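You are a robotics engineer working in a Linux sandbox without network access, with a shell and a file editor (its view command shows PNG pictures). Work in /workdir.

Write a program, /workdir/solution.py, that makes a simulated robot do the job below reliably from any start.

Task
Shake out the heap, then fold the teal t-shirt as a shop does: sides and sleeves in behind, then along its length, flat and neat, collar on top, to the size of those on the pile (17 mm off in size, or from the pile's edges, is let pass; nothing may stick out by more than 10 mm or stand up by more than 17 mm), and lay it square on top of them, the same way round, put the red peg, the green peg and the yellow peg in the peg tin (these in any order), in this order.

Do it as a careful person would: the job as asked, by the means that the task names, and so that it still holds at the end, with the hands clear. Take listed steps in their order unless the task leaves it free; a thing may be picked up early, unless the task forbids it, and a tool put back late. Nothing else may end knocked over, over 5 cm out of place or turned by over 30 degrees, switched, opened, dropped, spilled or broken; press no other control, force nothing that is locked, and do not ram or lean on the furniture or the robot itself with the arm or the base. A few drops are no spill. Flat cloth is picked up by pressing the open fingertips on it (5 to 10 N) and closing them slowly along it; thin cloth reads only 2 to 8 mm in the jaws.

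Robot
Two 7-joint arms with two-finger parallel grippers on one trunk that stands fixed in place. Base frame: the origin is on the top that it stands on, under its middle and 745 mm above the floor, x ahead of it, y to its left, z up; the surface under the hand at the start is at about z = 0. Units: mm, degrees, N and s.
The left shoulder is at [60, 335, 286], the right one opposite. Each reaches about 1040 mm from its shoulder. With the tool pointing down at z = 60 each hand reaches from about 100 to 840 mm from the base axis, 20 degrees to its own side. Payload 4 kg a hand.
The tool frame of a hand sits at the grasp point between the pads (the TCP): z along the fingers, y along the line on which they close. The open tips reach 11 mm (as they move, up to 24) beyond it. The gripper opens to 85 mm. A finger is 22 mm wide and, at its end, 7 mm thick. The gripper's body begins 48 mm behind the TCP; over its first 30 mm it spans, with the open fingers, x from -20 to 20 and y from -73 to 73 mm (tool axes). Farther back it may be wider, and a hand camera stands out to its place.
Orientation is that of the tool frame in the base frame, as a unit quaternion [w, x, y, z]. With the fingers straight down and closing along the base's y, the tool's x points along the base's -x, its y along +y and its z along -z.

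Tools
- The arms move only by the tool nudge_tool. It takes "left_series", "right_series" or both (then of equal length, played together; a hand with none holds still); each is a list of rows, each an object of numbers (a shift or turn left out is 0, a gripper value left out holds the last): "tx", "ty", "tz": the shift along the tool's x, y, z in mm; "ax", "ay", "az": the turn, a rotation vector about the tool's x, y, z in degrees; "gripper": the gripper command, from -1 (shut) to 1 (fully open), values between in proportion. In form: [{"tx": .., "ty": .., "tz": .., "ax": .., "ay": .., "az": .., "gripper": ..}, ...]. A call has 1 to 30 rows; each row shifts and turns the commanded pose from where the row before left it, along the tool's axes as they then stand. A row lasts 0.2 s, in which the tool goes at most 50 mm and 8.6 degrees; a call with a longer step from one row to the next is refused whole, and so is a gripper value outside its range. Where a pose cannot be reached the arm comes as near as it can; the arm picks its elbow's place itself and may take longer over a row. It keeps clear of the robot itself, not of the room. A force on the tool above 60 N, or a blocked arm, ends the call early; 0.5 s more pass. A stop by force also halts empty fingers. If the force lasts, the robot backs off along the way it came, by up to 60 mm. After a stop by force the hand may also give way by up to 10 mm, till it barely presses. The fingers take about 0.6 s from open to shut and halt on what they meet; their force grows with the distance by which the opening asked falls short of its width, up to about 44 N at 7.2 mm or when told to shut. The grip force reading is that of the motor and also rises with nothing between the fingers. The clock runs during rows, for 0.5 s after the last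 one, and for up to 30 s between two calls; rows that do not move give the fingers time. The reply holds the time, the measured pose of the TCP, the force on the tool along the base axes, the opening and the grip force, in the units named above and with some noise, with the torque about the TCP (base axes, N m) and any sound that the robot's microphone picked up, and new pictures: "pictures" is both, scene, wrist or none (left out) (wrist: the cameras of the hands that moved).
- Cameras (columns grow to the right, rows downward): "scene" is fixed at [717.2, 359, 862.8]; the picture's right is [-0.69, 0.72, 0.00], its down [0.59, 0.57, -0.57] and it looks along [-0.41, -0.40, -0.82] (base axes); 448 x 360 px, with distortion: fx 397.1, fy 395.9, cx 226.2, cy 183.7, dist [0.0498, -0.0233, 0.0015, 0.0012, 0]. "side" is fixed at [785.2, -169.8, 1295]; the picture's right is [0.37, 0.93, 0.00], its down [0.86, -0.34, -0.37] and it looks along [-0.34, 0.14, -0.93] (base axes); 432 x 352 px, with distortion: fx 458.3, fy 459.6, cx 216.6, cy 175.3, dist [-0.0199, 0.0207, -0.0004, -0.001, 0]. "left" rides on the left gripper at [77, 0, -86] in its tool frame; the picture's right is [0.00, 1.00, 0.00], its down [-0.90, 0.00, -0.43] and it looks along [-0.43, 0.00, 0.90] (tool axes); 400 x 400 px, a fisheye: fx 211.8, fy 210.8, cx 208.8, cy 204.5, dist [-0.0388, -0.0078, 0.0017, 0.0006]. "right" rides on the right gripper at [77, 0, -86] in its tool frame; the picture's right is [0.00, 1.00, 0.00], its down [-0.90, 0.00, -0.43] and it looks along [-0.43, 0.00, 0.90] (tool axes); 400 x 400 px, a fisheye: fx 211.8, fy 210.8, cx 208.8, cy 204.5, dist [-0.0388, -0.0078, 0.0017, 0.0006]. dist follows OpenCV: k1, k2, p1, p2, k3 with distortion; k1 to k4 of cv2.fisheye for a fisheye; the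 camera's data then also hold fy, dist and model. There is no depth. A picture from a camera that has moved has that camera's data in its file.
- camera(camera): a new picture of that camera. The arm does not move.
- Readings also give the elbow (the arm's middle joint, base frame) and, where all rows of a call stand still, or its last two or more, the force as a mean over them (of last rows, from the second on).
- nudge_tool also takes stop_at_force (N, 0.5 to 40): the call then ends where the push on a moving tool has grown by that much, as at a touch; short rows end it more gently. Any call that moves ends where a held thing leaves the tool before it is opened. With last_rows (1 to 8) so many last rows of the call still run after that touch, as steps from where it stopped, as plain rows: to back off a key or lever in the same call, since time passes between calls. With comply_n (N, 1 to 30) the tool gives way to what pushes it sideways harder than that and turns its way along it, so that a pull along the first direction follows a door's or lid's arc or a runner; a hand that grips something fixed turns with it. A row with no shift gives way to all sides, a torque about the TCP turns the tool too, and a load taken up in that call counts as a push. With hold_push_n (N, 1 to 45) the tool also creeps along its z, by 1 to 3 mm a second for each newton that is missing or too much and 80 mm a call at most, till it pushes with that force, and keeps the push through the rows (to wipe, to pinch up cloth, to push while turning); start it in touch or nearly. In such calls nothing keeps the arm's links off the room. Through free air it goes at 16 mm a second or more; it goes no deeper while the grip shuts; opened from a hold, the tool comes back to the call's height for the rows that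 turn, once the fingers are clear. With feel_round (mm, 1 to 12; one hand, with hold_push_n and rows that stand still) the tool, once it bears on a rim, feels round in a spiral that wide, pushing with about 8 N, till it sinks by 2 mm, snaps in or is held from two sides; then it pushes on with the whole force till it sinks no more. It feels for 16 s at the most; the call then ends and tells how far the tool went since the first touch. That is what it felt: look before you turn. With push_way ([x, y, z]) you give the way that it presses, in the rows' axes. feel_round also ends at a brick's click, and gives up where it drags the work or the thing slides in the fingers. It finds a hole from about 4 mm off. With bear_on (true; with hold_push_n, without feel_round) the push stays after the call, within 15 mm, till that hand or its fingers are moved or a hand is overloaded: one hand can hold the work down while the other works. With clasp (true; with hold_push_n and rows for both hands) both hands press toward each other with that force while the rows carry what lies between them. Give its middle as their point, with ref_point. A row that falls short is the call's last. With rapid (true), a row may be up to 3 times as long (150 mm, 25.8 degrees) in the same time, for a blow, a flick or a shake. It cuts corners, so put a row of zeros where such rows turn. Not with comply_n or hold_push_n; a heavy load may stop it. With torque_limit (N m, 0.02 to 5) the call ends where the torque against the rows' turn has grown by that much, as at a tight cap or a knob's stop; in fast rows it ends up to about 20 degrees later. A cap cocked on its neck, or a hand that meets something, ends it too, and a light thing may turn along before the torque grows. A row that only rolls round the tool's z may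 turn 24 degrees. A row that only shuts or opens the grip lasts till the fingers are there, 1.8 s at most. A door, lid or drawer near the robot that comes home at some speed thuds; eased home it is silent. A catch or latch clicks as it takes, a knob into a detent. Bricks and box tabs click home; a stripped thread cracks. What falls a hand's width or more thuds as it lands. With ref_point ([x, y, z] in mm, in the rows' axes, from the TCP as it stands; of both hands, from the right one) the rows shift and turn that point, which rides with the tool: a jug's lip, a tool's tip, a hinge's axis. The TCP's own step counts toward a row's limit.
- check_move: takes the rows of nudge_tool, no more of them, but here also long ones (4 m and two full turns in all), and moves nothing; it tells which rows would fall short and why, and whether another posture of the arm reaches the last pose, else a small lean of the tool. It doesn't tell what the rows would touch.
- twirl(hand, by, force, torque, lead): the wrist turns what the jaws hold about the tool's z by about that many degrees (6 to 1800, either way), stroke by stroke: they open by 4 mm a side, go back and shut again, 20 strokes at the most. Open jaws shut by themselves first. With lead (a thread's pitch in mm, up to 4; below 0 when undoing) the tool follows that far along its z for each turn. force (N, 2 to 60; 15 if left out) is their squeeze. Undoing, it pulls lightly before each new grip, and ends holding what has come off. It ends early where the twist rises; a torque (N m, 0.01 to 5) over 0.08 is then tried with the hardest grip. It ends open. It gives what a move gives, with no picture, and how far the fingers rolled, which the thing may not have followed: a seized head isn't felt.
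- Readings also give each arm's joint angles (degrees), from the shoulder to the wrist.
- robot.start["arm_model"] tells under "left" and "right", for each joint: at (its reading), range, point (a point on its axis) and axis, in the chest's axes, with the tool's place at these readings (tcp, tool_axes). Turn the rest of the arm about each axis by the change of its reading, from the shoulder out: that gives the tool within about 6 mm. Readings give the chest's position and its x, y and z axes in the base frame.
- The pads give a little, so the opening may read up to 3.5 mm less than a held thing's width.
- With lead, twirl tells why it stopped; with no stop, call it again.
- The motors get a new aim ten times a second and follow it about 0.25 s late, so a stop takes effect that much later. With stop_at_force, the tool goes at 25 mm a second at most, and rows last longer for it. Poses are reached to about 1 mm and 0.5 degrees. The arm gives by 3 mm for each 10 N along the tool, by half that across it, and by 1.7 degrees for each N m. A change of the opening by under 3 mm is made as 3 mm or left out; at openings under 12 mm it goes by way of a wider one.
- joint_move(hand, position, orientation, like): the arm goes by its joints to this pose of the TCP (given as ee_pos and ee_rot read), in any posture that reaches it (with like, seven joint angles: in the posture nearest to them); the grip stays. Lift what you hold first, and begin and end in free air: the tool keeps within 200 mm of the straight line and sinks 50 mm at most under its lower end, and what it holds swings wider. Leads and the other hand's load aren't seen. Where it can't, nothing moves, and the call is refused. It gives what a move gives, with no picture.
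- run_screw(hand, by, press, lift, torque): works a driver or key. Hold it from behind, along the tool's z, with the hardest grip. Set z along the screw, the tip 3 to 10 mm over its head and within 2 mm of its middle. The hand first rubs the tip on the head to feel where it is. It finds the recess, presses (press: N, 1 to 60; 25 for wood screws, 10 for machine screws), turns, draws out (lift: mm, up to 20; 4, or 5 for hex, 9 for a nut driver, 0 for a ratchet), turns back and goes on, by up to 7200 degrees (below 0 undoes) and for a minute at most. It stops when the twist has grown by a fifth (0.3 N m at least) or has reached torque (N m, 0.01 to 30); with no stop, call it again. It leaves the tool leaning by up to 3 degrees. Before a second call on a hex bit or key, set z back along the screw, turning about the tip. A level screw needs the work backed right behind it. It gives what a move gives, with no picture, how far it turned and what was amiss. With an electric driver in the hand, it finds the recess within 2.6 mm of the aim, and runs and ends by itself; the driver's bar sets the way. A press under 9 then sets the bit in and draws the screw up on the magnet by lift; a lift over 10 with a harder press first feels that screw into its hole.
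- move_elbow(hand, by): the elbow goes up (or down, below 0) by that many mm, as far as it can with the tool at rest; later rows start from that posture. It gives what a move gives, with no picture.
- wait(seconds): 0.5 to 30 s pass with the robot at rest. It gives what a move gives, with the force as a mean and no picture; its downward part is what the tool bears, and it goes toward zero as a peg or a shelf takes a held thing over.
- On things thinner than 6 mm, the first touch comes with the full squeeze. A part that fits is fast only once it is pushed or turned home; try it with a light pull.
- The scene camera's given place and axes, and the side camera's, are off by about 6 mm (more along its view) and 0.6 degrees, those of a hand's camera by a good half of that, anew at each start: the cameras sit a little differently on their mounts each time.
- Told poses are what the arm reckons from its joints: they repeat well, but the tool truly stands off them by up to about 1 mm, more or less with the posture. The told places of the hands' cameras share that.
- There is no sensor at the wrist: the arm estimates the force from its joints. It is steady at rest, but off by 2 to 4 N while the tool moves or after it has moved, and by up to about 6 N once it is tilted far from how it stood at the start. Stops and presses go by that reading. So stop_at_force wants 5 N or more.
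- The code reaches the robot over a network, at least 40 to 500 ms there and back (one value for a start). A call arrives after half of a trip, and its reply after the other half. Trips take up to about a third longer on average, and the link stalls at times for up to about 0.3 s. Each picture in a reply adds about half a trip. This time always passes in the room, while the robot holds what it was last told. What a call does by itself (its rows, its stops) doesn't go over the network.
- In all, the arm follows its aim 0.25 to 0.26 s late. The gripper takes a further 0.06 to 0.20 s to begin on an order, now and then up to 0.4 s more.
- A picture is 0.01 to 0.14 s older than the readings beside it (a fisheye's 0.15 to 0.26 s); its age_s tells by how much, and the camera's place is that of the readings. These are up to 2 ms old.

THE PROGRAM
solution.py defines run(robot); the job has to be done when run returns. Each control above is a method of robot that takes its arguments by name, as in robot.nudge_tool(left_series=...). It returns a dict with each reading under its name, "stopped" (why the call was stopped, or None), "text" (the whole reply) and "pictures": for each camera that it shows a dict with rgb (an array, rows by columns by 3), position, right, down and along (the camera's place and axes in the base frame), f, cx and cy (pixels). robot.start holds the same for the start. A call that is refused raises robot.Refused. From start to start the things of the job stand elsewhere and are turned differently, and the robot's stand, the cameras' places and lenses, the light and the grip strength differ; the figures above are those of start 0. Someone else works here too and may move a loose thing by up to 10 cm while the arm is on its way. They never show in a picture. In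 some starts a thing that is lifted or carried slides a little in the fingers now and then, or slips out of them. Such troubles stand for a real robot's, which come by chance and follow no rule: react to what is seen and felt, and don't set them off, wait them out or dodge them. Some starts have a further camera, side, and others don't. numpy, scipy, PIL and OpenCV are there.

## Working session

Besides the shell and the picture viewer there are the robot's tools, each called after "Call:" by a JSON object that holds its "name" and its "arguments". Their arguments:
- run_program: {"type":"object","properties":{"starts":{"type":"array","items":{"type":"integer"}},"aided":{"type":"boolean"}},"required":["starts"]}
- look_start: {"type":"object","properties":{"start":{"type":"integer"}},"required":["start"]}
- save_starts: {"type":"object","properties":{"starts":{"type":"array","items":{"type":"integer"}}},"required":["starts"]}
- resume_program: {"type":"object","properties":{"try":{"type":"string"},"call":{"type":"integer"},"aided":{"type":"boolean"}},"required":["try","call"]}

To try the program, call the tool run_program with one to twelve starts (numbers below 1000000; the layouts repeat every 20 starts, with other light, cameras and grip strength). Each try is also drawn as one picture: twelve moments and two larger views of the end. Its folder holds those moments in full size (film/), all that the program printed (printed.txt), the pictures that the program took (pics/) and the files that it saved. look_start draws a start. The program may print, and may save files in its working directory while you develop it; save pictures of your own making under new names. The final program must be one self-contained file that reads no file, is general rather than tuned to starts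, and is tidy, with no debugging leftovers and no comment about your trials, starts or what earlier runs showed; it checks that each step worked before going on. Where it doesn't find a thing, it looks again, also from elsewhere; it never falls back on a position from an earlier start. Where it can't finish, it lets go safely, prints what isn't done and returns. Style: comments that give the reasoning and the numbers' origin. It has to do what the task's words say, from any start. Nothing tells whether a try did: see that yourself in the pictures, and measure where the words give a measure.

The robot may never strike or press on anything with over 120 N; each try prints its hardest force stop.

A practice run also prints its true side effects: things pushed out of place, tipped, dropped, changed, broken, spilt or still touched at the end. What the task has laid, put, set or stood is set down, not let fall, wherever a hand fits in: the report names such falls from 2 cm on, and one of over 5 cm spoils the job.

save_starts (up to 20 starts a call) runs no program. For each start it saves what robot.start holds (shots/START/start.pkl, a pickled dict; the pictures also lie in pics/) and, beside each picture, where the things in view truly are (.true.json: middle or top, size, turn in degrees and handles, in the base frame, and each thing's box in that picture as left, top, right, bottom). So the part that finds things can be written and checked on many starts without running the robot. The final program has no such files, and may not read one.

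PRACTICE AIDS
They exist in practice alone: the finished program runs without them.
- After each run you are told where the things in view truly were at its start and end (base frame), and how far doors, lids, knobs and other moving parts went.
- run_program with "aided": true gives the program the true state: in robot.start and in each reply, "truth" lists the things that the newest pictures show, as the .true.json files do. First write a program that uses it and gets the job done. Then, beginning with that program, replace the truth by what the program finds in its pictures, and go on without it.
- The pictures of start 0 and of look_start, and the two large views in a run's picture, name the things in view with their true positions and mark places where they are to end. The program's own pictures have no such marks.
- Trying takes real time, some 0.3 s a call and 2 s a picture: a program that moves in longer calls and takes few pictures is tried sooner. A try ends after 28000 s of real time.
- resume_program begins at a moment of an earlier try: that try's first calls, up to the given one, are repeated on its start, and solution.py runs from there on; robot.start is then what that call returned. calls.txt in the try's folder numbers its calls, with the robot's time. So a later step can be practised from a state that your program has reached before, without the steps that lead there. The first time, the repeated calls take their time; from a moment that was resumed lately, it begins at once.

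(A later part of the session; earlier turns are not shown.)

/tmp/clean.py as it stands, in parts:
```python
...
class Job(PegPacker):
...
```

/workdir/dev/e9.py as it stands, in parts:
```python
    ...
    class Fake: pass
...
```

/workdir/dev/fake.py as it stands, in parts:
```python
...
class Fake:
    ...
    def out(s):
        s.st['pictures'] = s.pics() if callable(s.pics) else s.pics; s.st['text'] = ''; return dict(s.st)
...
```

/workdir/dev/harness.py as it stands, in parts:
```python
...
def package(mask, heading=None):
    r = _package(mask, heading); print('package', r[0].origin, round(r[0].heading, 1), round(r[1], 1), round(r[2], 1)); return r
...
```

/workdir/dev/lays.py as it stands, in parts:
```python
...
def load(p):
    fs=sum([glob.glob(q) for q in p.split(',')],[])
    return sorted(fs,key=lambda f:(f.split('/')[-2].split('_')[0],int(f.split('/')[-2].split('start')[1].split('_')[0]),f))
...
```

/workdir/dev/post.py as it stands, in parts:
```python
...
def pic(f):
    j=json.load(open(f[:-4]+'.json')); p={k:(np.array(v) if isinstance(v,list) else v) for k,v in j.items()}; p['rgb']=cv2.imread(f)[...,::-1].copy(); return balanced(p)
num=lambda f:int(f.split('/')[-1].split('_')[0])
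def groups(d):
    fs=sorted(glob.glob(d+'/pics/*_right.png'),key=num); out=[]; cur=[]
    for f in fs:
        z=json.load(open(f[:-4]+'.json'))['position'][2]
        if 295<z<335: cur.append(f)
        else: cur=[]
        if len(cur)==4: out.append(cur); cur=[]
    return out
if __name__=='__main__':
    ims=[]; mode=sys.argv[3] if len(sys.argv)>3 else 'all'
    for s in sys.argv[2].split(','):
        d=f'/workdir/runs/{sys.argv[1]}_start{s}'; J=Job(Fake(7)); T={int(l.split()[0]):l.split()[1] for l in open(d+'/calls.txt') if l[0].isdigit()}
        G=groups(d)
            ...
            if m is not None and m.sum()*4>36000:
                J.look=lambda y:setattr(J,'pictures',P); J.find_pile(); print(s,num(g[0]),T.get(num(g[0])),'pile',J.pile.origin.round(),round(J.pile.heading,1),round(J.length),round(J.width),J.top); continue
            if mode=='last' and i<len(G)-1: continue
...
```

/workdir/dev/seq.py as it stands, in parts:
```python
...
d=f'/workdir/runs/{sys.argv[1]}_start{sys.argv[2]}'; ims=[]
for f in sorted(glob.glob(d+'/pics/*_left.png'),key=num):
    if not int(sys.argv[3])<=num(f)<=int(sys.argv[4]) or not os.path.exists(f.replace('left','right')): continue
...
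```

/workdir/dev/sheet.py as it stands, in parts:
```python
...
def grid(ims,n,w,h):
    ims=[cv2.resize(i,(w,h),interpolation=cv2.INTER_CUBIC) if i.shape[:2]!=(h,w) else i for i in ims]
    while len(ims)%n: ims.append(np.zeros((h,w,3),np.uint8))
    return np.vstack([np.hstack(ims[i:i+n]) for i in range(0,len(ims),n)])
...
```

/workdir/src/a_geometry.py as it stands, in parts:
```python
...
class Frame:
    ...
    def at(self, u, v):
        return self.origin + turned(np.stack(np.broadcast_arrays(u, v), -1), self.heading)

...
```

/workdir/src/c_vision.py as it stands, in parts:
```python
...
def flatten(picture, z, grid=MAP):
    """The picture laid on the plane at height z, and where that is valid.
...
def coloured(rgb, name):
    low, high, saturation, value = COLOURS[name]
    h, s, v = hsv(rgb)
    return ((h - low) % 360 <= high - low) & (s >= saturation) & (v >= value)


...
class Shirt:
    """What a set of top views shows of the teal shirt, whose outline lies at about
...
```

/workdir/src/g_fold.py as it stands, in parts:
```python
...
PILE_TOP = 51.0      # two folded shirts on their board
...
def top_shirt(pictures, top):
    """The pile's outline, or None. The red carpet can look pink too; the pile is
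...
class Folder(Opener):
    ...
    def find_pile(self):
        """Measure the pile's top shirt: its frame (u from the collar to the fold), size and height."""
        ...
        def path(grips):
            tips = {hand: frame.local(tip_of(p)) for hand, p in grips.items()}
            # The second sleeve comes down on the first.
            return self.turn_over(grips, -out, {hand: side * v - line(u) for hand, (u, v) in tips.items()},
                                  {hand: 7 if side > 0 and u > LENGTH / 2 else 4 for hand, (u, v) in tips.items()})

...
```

View /workdir/view/a.png

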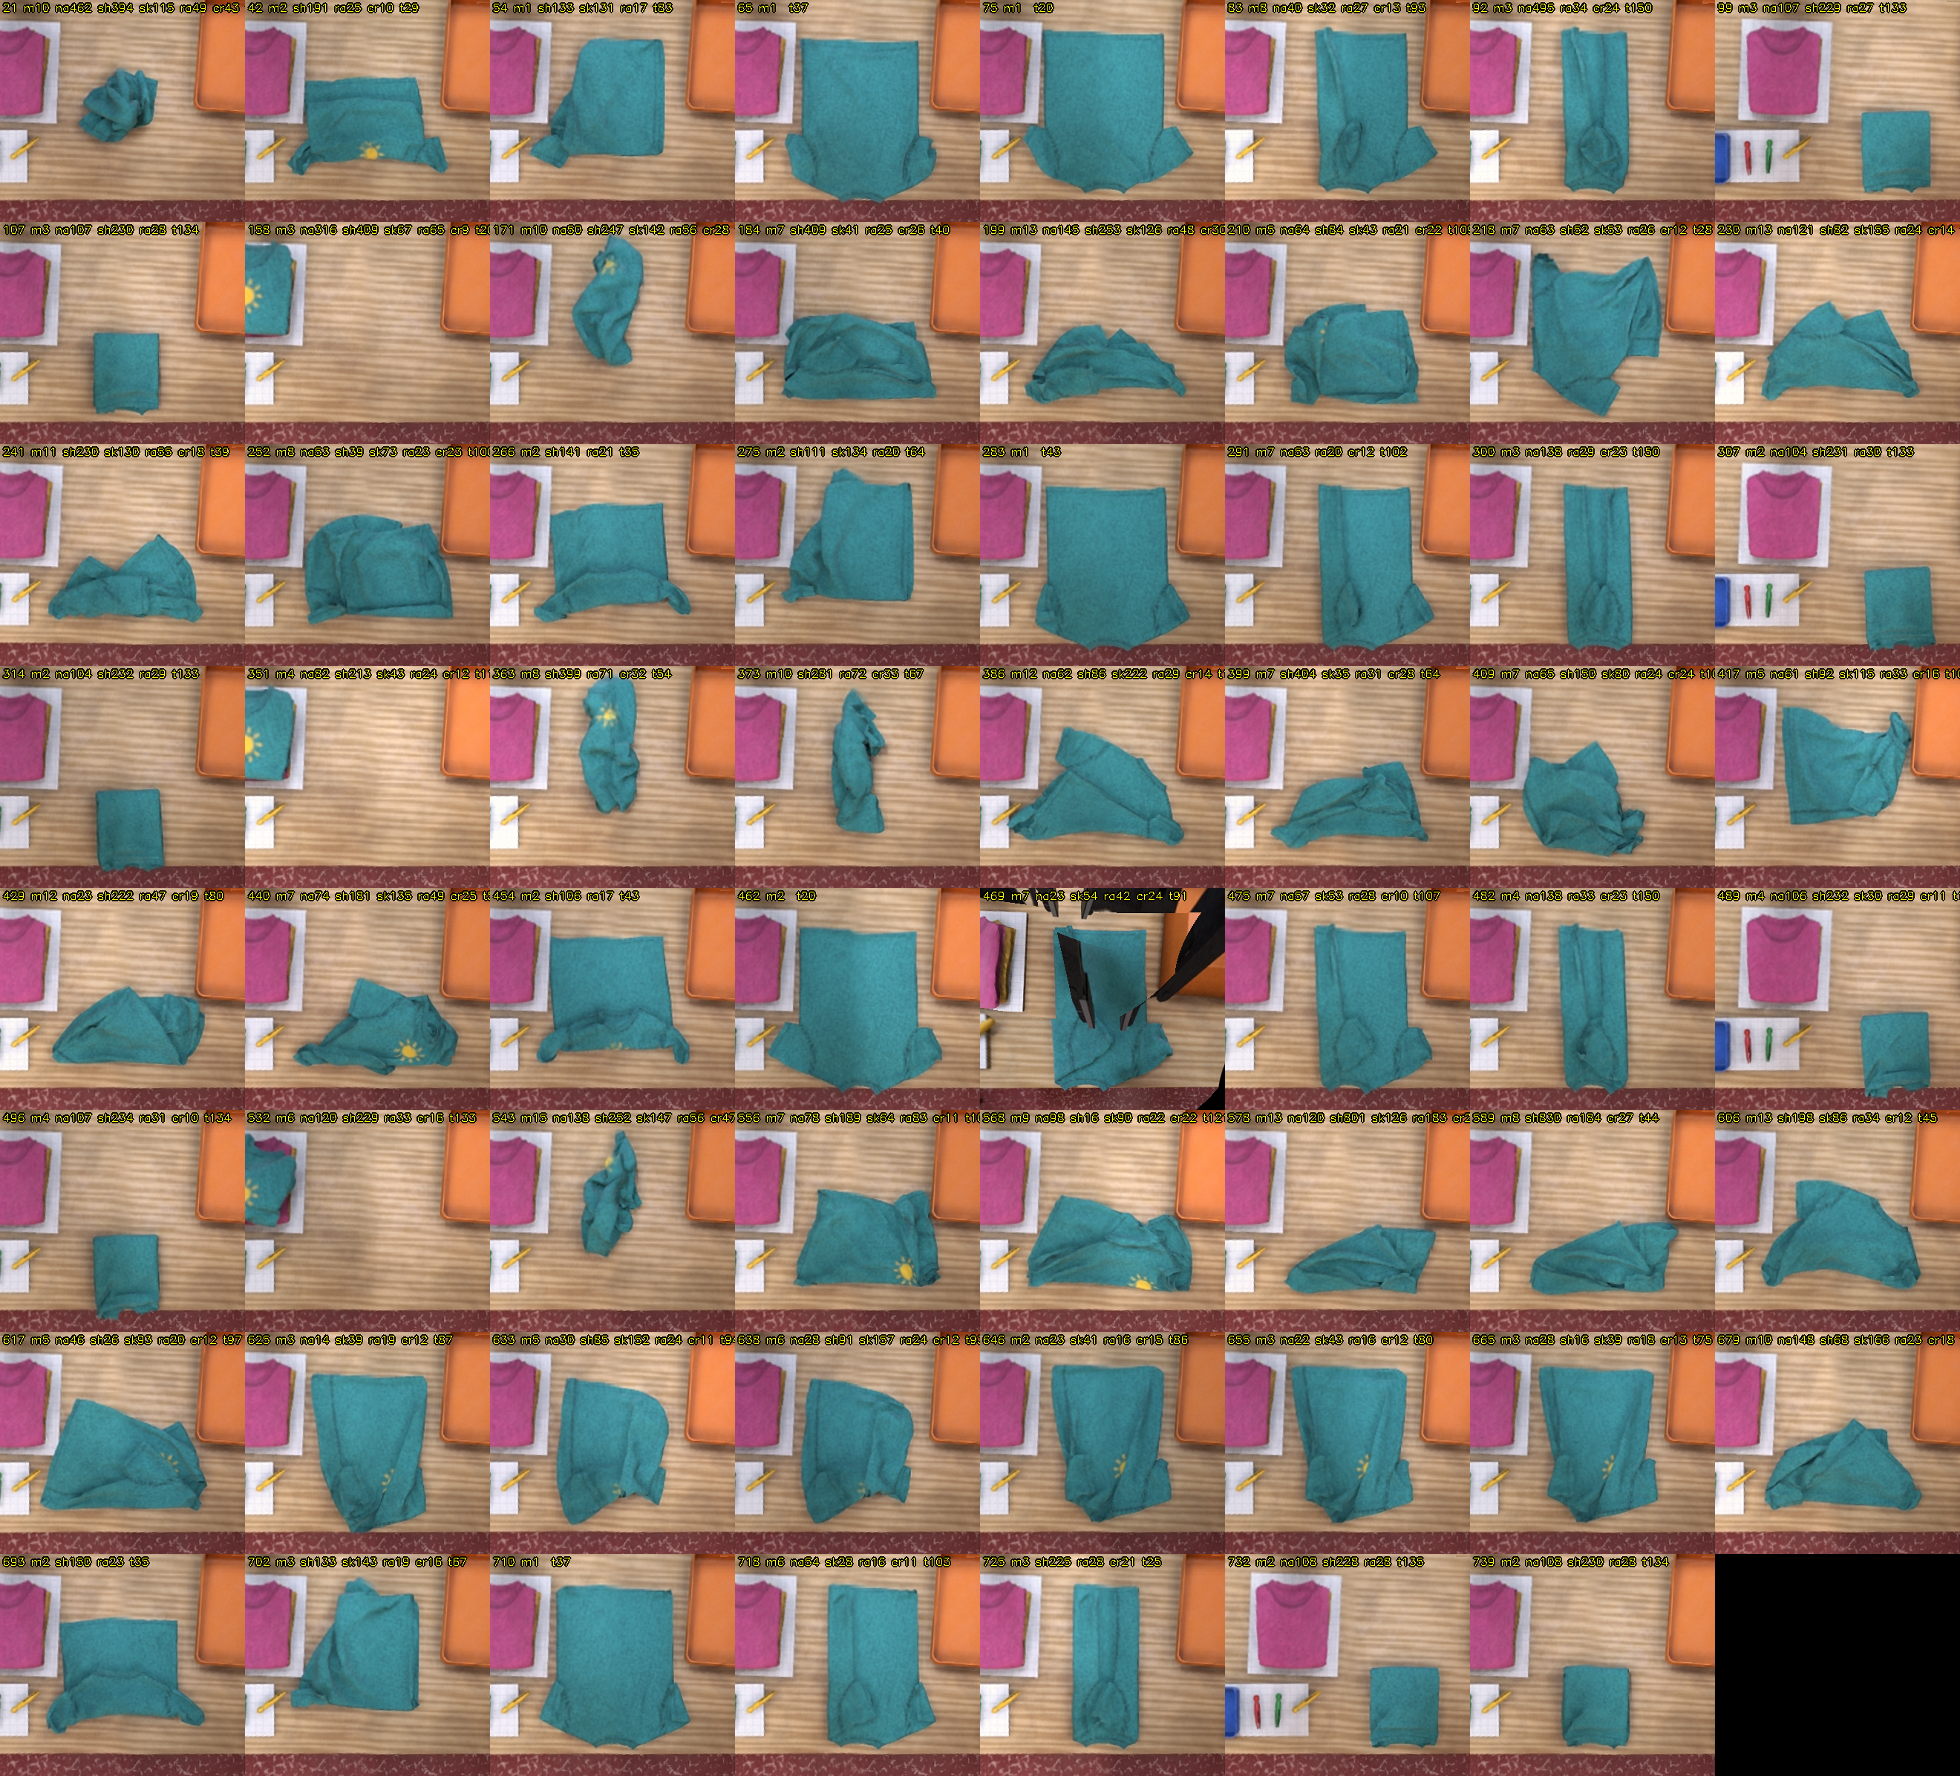

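```bash
cd /workdir; python3 - <<'E'
s=open('dev/post.py').read()
a=s.index("        z=json.load"); b=s.index("        if len(cur)==4")
s=s[:a]+"""        z=json.load(open(f[:-4]+'.json'))['position'][2]
        if not(262<z<375) or os.path.exists(f.replace('right','left')): cur=[]
        else: cur.append(f)
"""+s[b:]
open('dev/post.py','w').write(s)
E
rm view/a.png; python3 dev/close.py 015 1005,1007,1008,1011,1012,1013,1014,1015,1016,1017,1018,1019
```

```text
Traceback (most recent call last):
  File "/workdir/dev/close.py", line 14, in <module>
    U,Vv=np.meshgrid(np.linspace(135,-135,W),np.linspace(135,-135,W),indexing='ij'); gr=J.pile.at(U,Vv)
                                                                                        ^^^^^^^^^
AttributeError: 'NoneType' object has no attribute 'at'
```

```bash
cd /workdir; python3 - <<'E'
import sys
sys.path[:0]=['/workdir/dev']
from post import *
for s in (1005,1007,1012,1013,1014,1016,1017,1019):
    o=[]
    for g in groups(f'runs/015_start{s}'):
        P=[pic(f) for f in g]; m=top_shirt(P,PILE_TOP); o.append((num(g[0]),m is not None and int(m.sum()*4)))
    print(s,o)
E
```

```text
1005 [(16, 36572), (97, 36572), (112, False), (135, False), (178, False)]
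1007 [(15, 36700), (118, 36512), (134, False), (156, False), (203, False)]
1012 [(16, 35300), (113, 35088), (127, False), (150, False), (192, False)]
1013 [(15, 37076), (114, 37128), (128, False), (151, False), (172, False), (194, False), (255, False)]
1014 [(15, 37048), (92, 37128), (107, False), (120, False), (142, False), (196, False)]
1016 [(15, 36468), (90, 36408), (104, False), (127, False), (201, False)]
1017 [(15, 36896), (98, 37032), (113, False), (136, False), (179, False)]
1019 [(15, 36784), (122, 36756), (136, False), (158, False), (200, False)]
```

```bash
cd /workdir; sed -i 's/>36000/>30000/' dev/close.py dev/post.py; python3 dev/close.py 015 1005,1007,1008,1011,1012,1013,1014,1015,1016,1017,1018,1019
```

```text
(no output)
```

View /workdir/view/a.png

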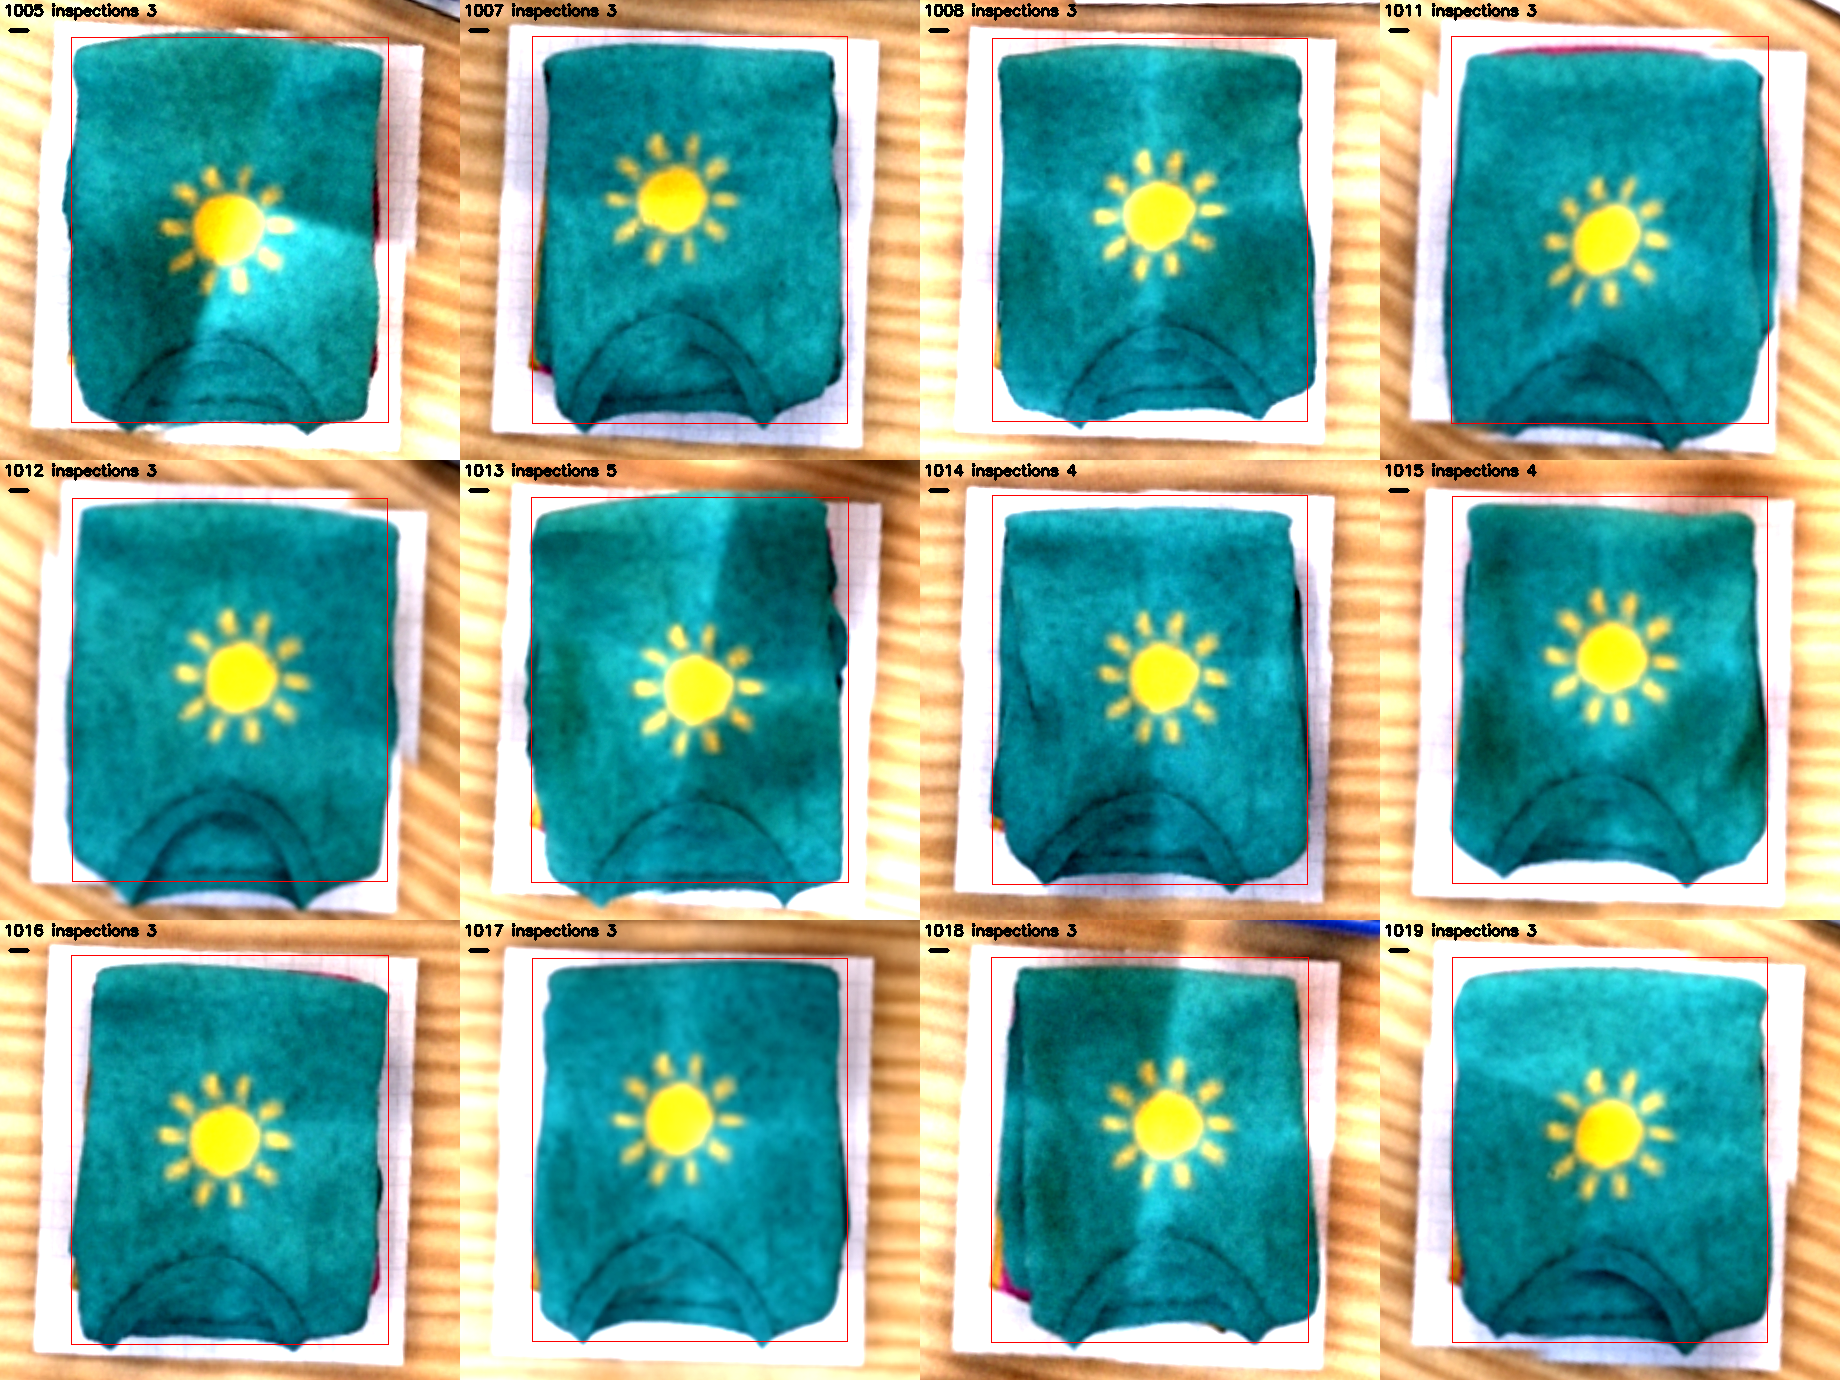

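```bash
cd /workdir; cat > dev/chain.py <<'E'
"""chain.py run starts: strip, package in the lane (mirrored as it will lie), first lay"""
import sys
sys.path[:0]=['/workdir/dev']
from post import *
def quarter(P,gr,z,k=4):
    w=np.array([np.exp(-np.linalg.norm(gr-p['position'][:2],axis=-1)/k) for p in P])+1e-300; w/=w.sum(0)
    return sum(flatten(p,z,gr)[0]*x[...,None] for p,x in zip(P,w))
def show(im,t):
    m=coloured(im.astype(np.uint8),'teal'); g=np.median(im[...,1][m]); im=np.clip((im-g*0.45)*150/(g*0.55),0,255).astype(np.uint8)[...,::-1].copy()
    cv2.putText(im,t,(3,15),0,0.5,(0,0,255),1); return im
def lays(d):
    """(strip pictures, package pictures, pile group, first lay group) of each attempt"""
    G=groups(d); L=sorted([f for f in glob.glob(d+'/pics/*_left.png') if os.path.exists(f.replace('left','right'))],key=num); out=[]
    pk=[(lambda m:m is not None and m.sum()*4>30000)(top_shirt([pic(f) for f in g],PILE_TOP)) for g in G]
    for i in range(1,len(G)-1):
        if pk[i] and not pk[i+1]:
            before=[f for f in L if num(f)<num(G[i][0])]; after=[f for f in L if num(G[i][0])<num(f)<num(G[i+1][0])]
            two=lambda f:[pic(f),pic(f.replace('left','right'))]
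            out.append((two(before[-2]),two(after[-1]),[pic(f) for f in G[i]],[pic(f) for f in G[i+1]],num(G[i+1][0])))
    return out
if __name__=='__main__':
    ims=[]; W=312
    for s in sys.argv[2].split(','):
        for S,K,PK,LY,n in lays(f'/workdir/runs/{sys.argv[1]}_start{s}')[-1:]:
            J=Job(Fake(7)); J.views_round=lambda xy:PK; J.look=lambda y:setattr(J,'pictures',PK); J.find_pile()
            sh=Shirt(S,8); fr,l,w=package(sh.mask,0)
            U,V=np.meshgrid(np.linspace(-230,230,W),np.linspace(130,-130,W),indexing='ij'); im=show(quarter(S,fr.at(U,V),8),f'{s} strip')
            for v in (-93,93): cv2.line(im,(int(W/2+v*W/260),0),(int(W/2+v*W/260),W),(0,0,255))
            ims.append(im); sh=Shirt(K,15); fr,l,w=package(sh.mask,fr.heading)
            U,V=np.meshgrid(np.linspace(-130,130,W),np.linspace(130,-130,W),indexing='ij')
            for im in (show(quarter(K,fr.at(U,V),15),'lane'),show(quarter(LY,J.pile.at(-U,V),J.top+18),f'laid #{n}')):
                for v in (-93,93): cv2.line(im,(int(W/2+v*W/260),0),(int(W/2+v*W/260),W),(0,0,255))
                ims.append(im)
    cv2.imwrite('/workdir/view/a.png',grid(ims,6,W,W))
E
python3 dev/chain.py 015 1018,1011,1007,1014,1013,1017,1005,1012,1016,1019
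```

```text
(no output)
```

View /workdir/view/a.png

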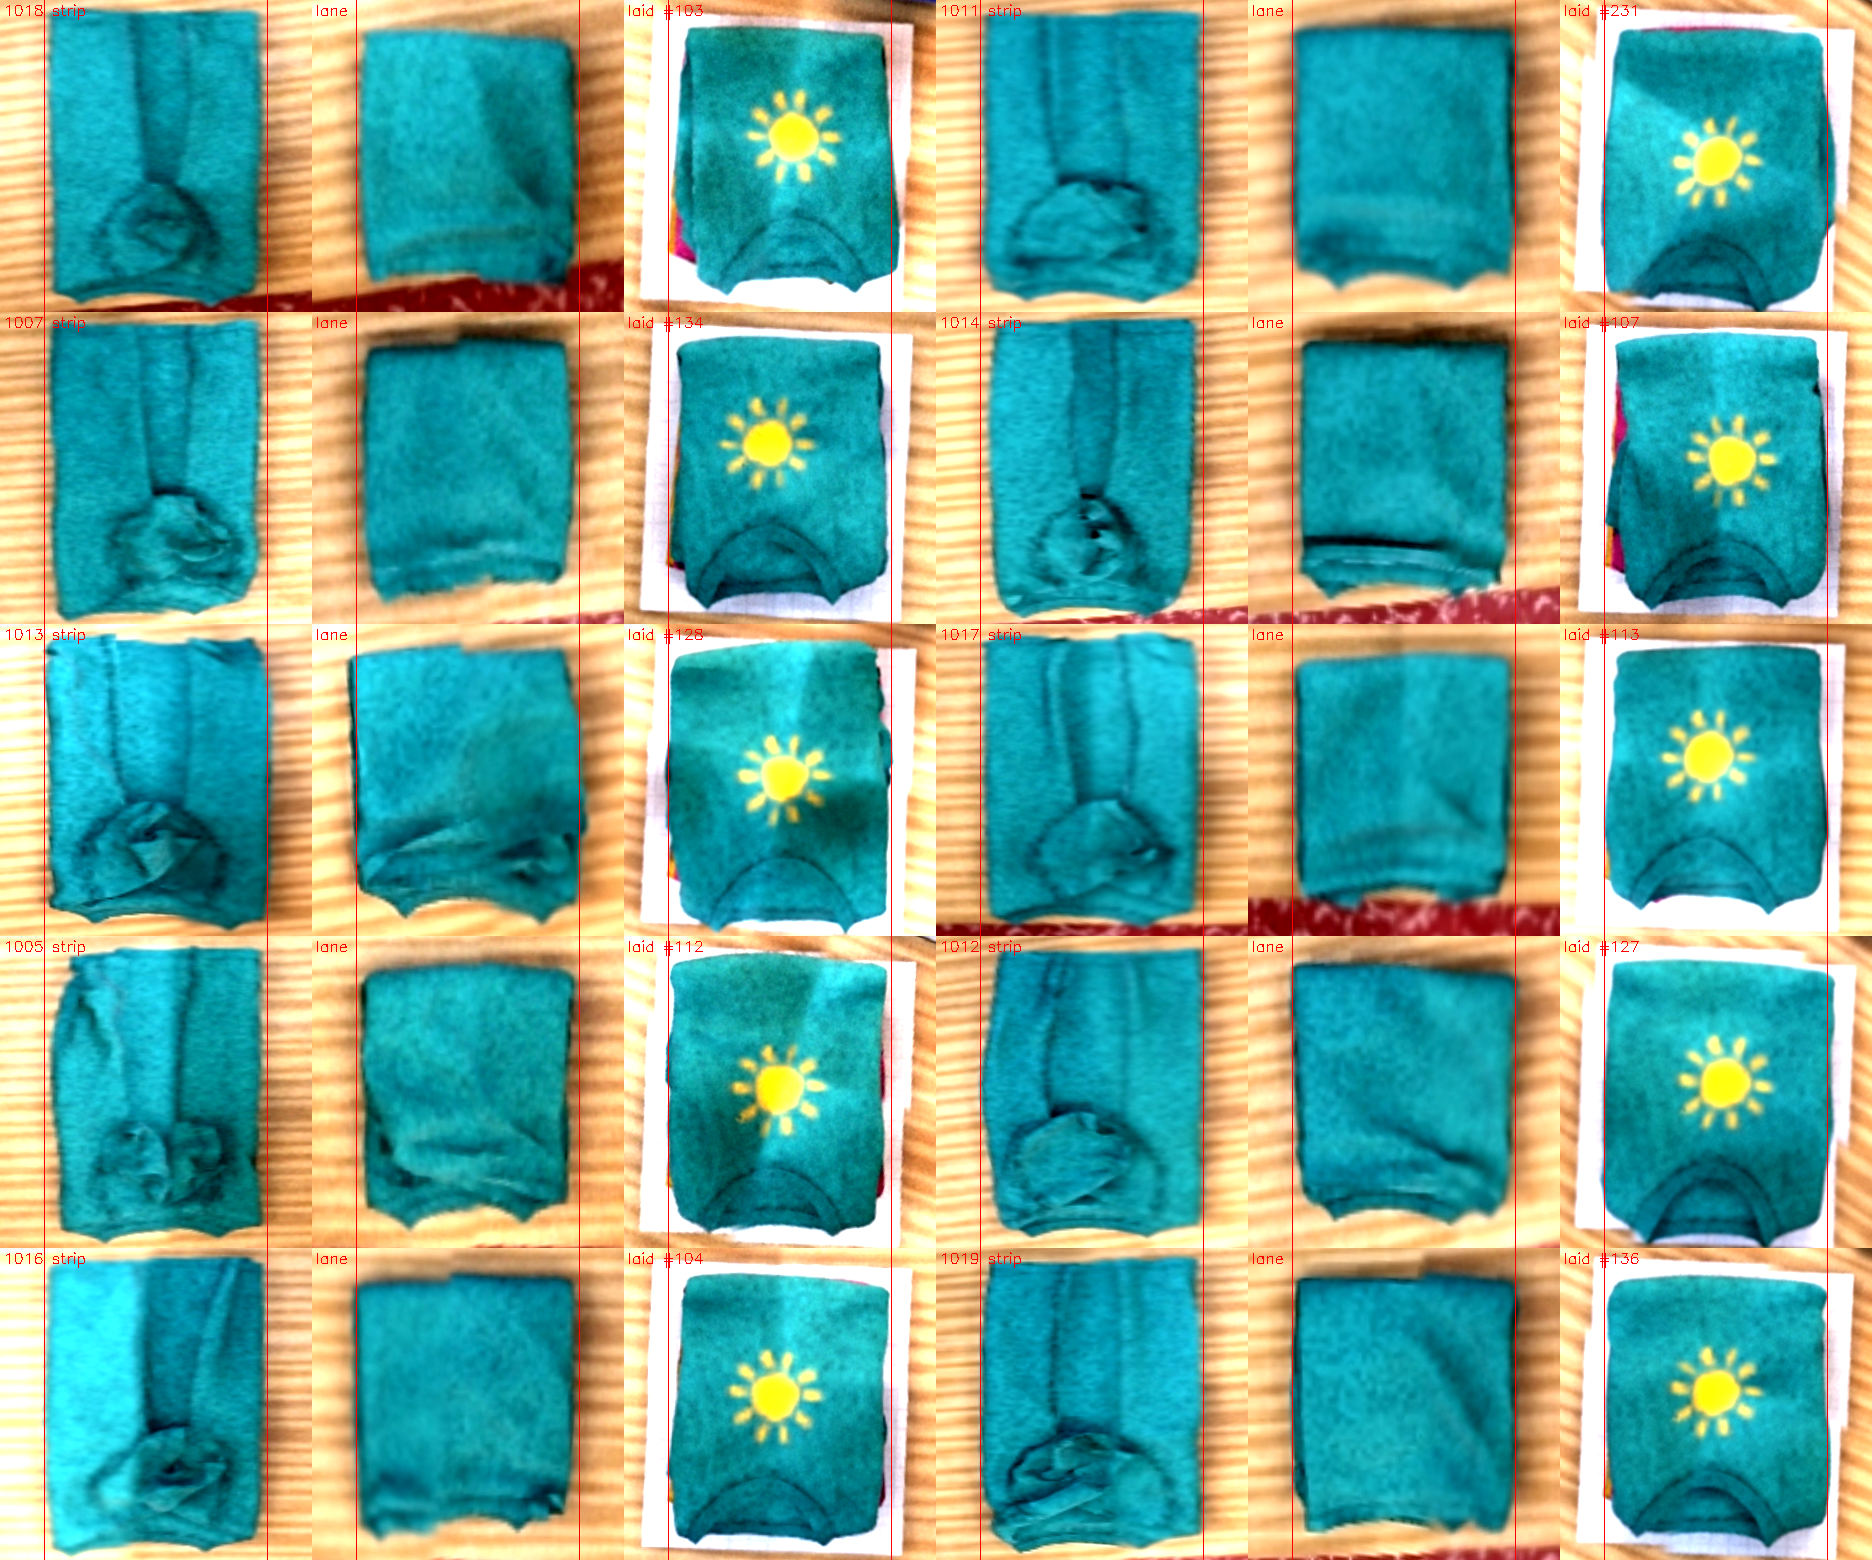

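```bash
cd /workdir; ls; ls src dev; wc -l src/*.py solution.py; cat src/[a-z]_*.py | diff - solution.py && echo same
```

```text
dev
old
pics
runs
shots
solution.py
src
start0
view
dev:
build.sh
cam0.py
chain.py
close.py
ctx.sh
e1.py
e10.py
e11.py
e12.py
e2.py
e3.py
e4.py
e5.py
e6.py
e7.py
e8.py
e9.py
ed.py
fake.py
fin.py
harness.py
hmap.py
lays.py
lg.sh
lib0.py
meas.py
mont.py
post.py
reach.py
rows.py
seq.py
sheet.py
sm.sh

src:
a_geometry.py
b_arms.py
c_vision.py
d_table.py
e_cloth.py
f_open.py
g_fold.py
h_pegs.py
i_job.py
   176 src/a_geometry.py
   184 src/b_arms.py
   351 src/c_vision.py
    62 src/d_table.py
   212 src/e_cloth.py
   274 src/f_open.py
   307 src/g_fold.py
   204 src/h_pegs.py
    48 src/i_job.py
  1818 solution.py
  3636 total
same
```

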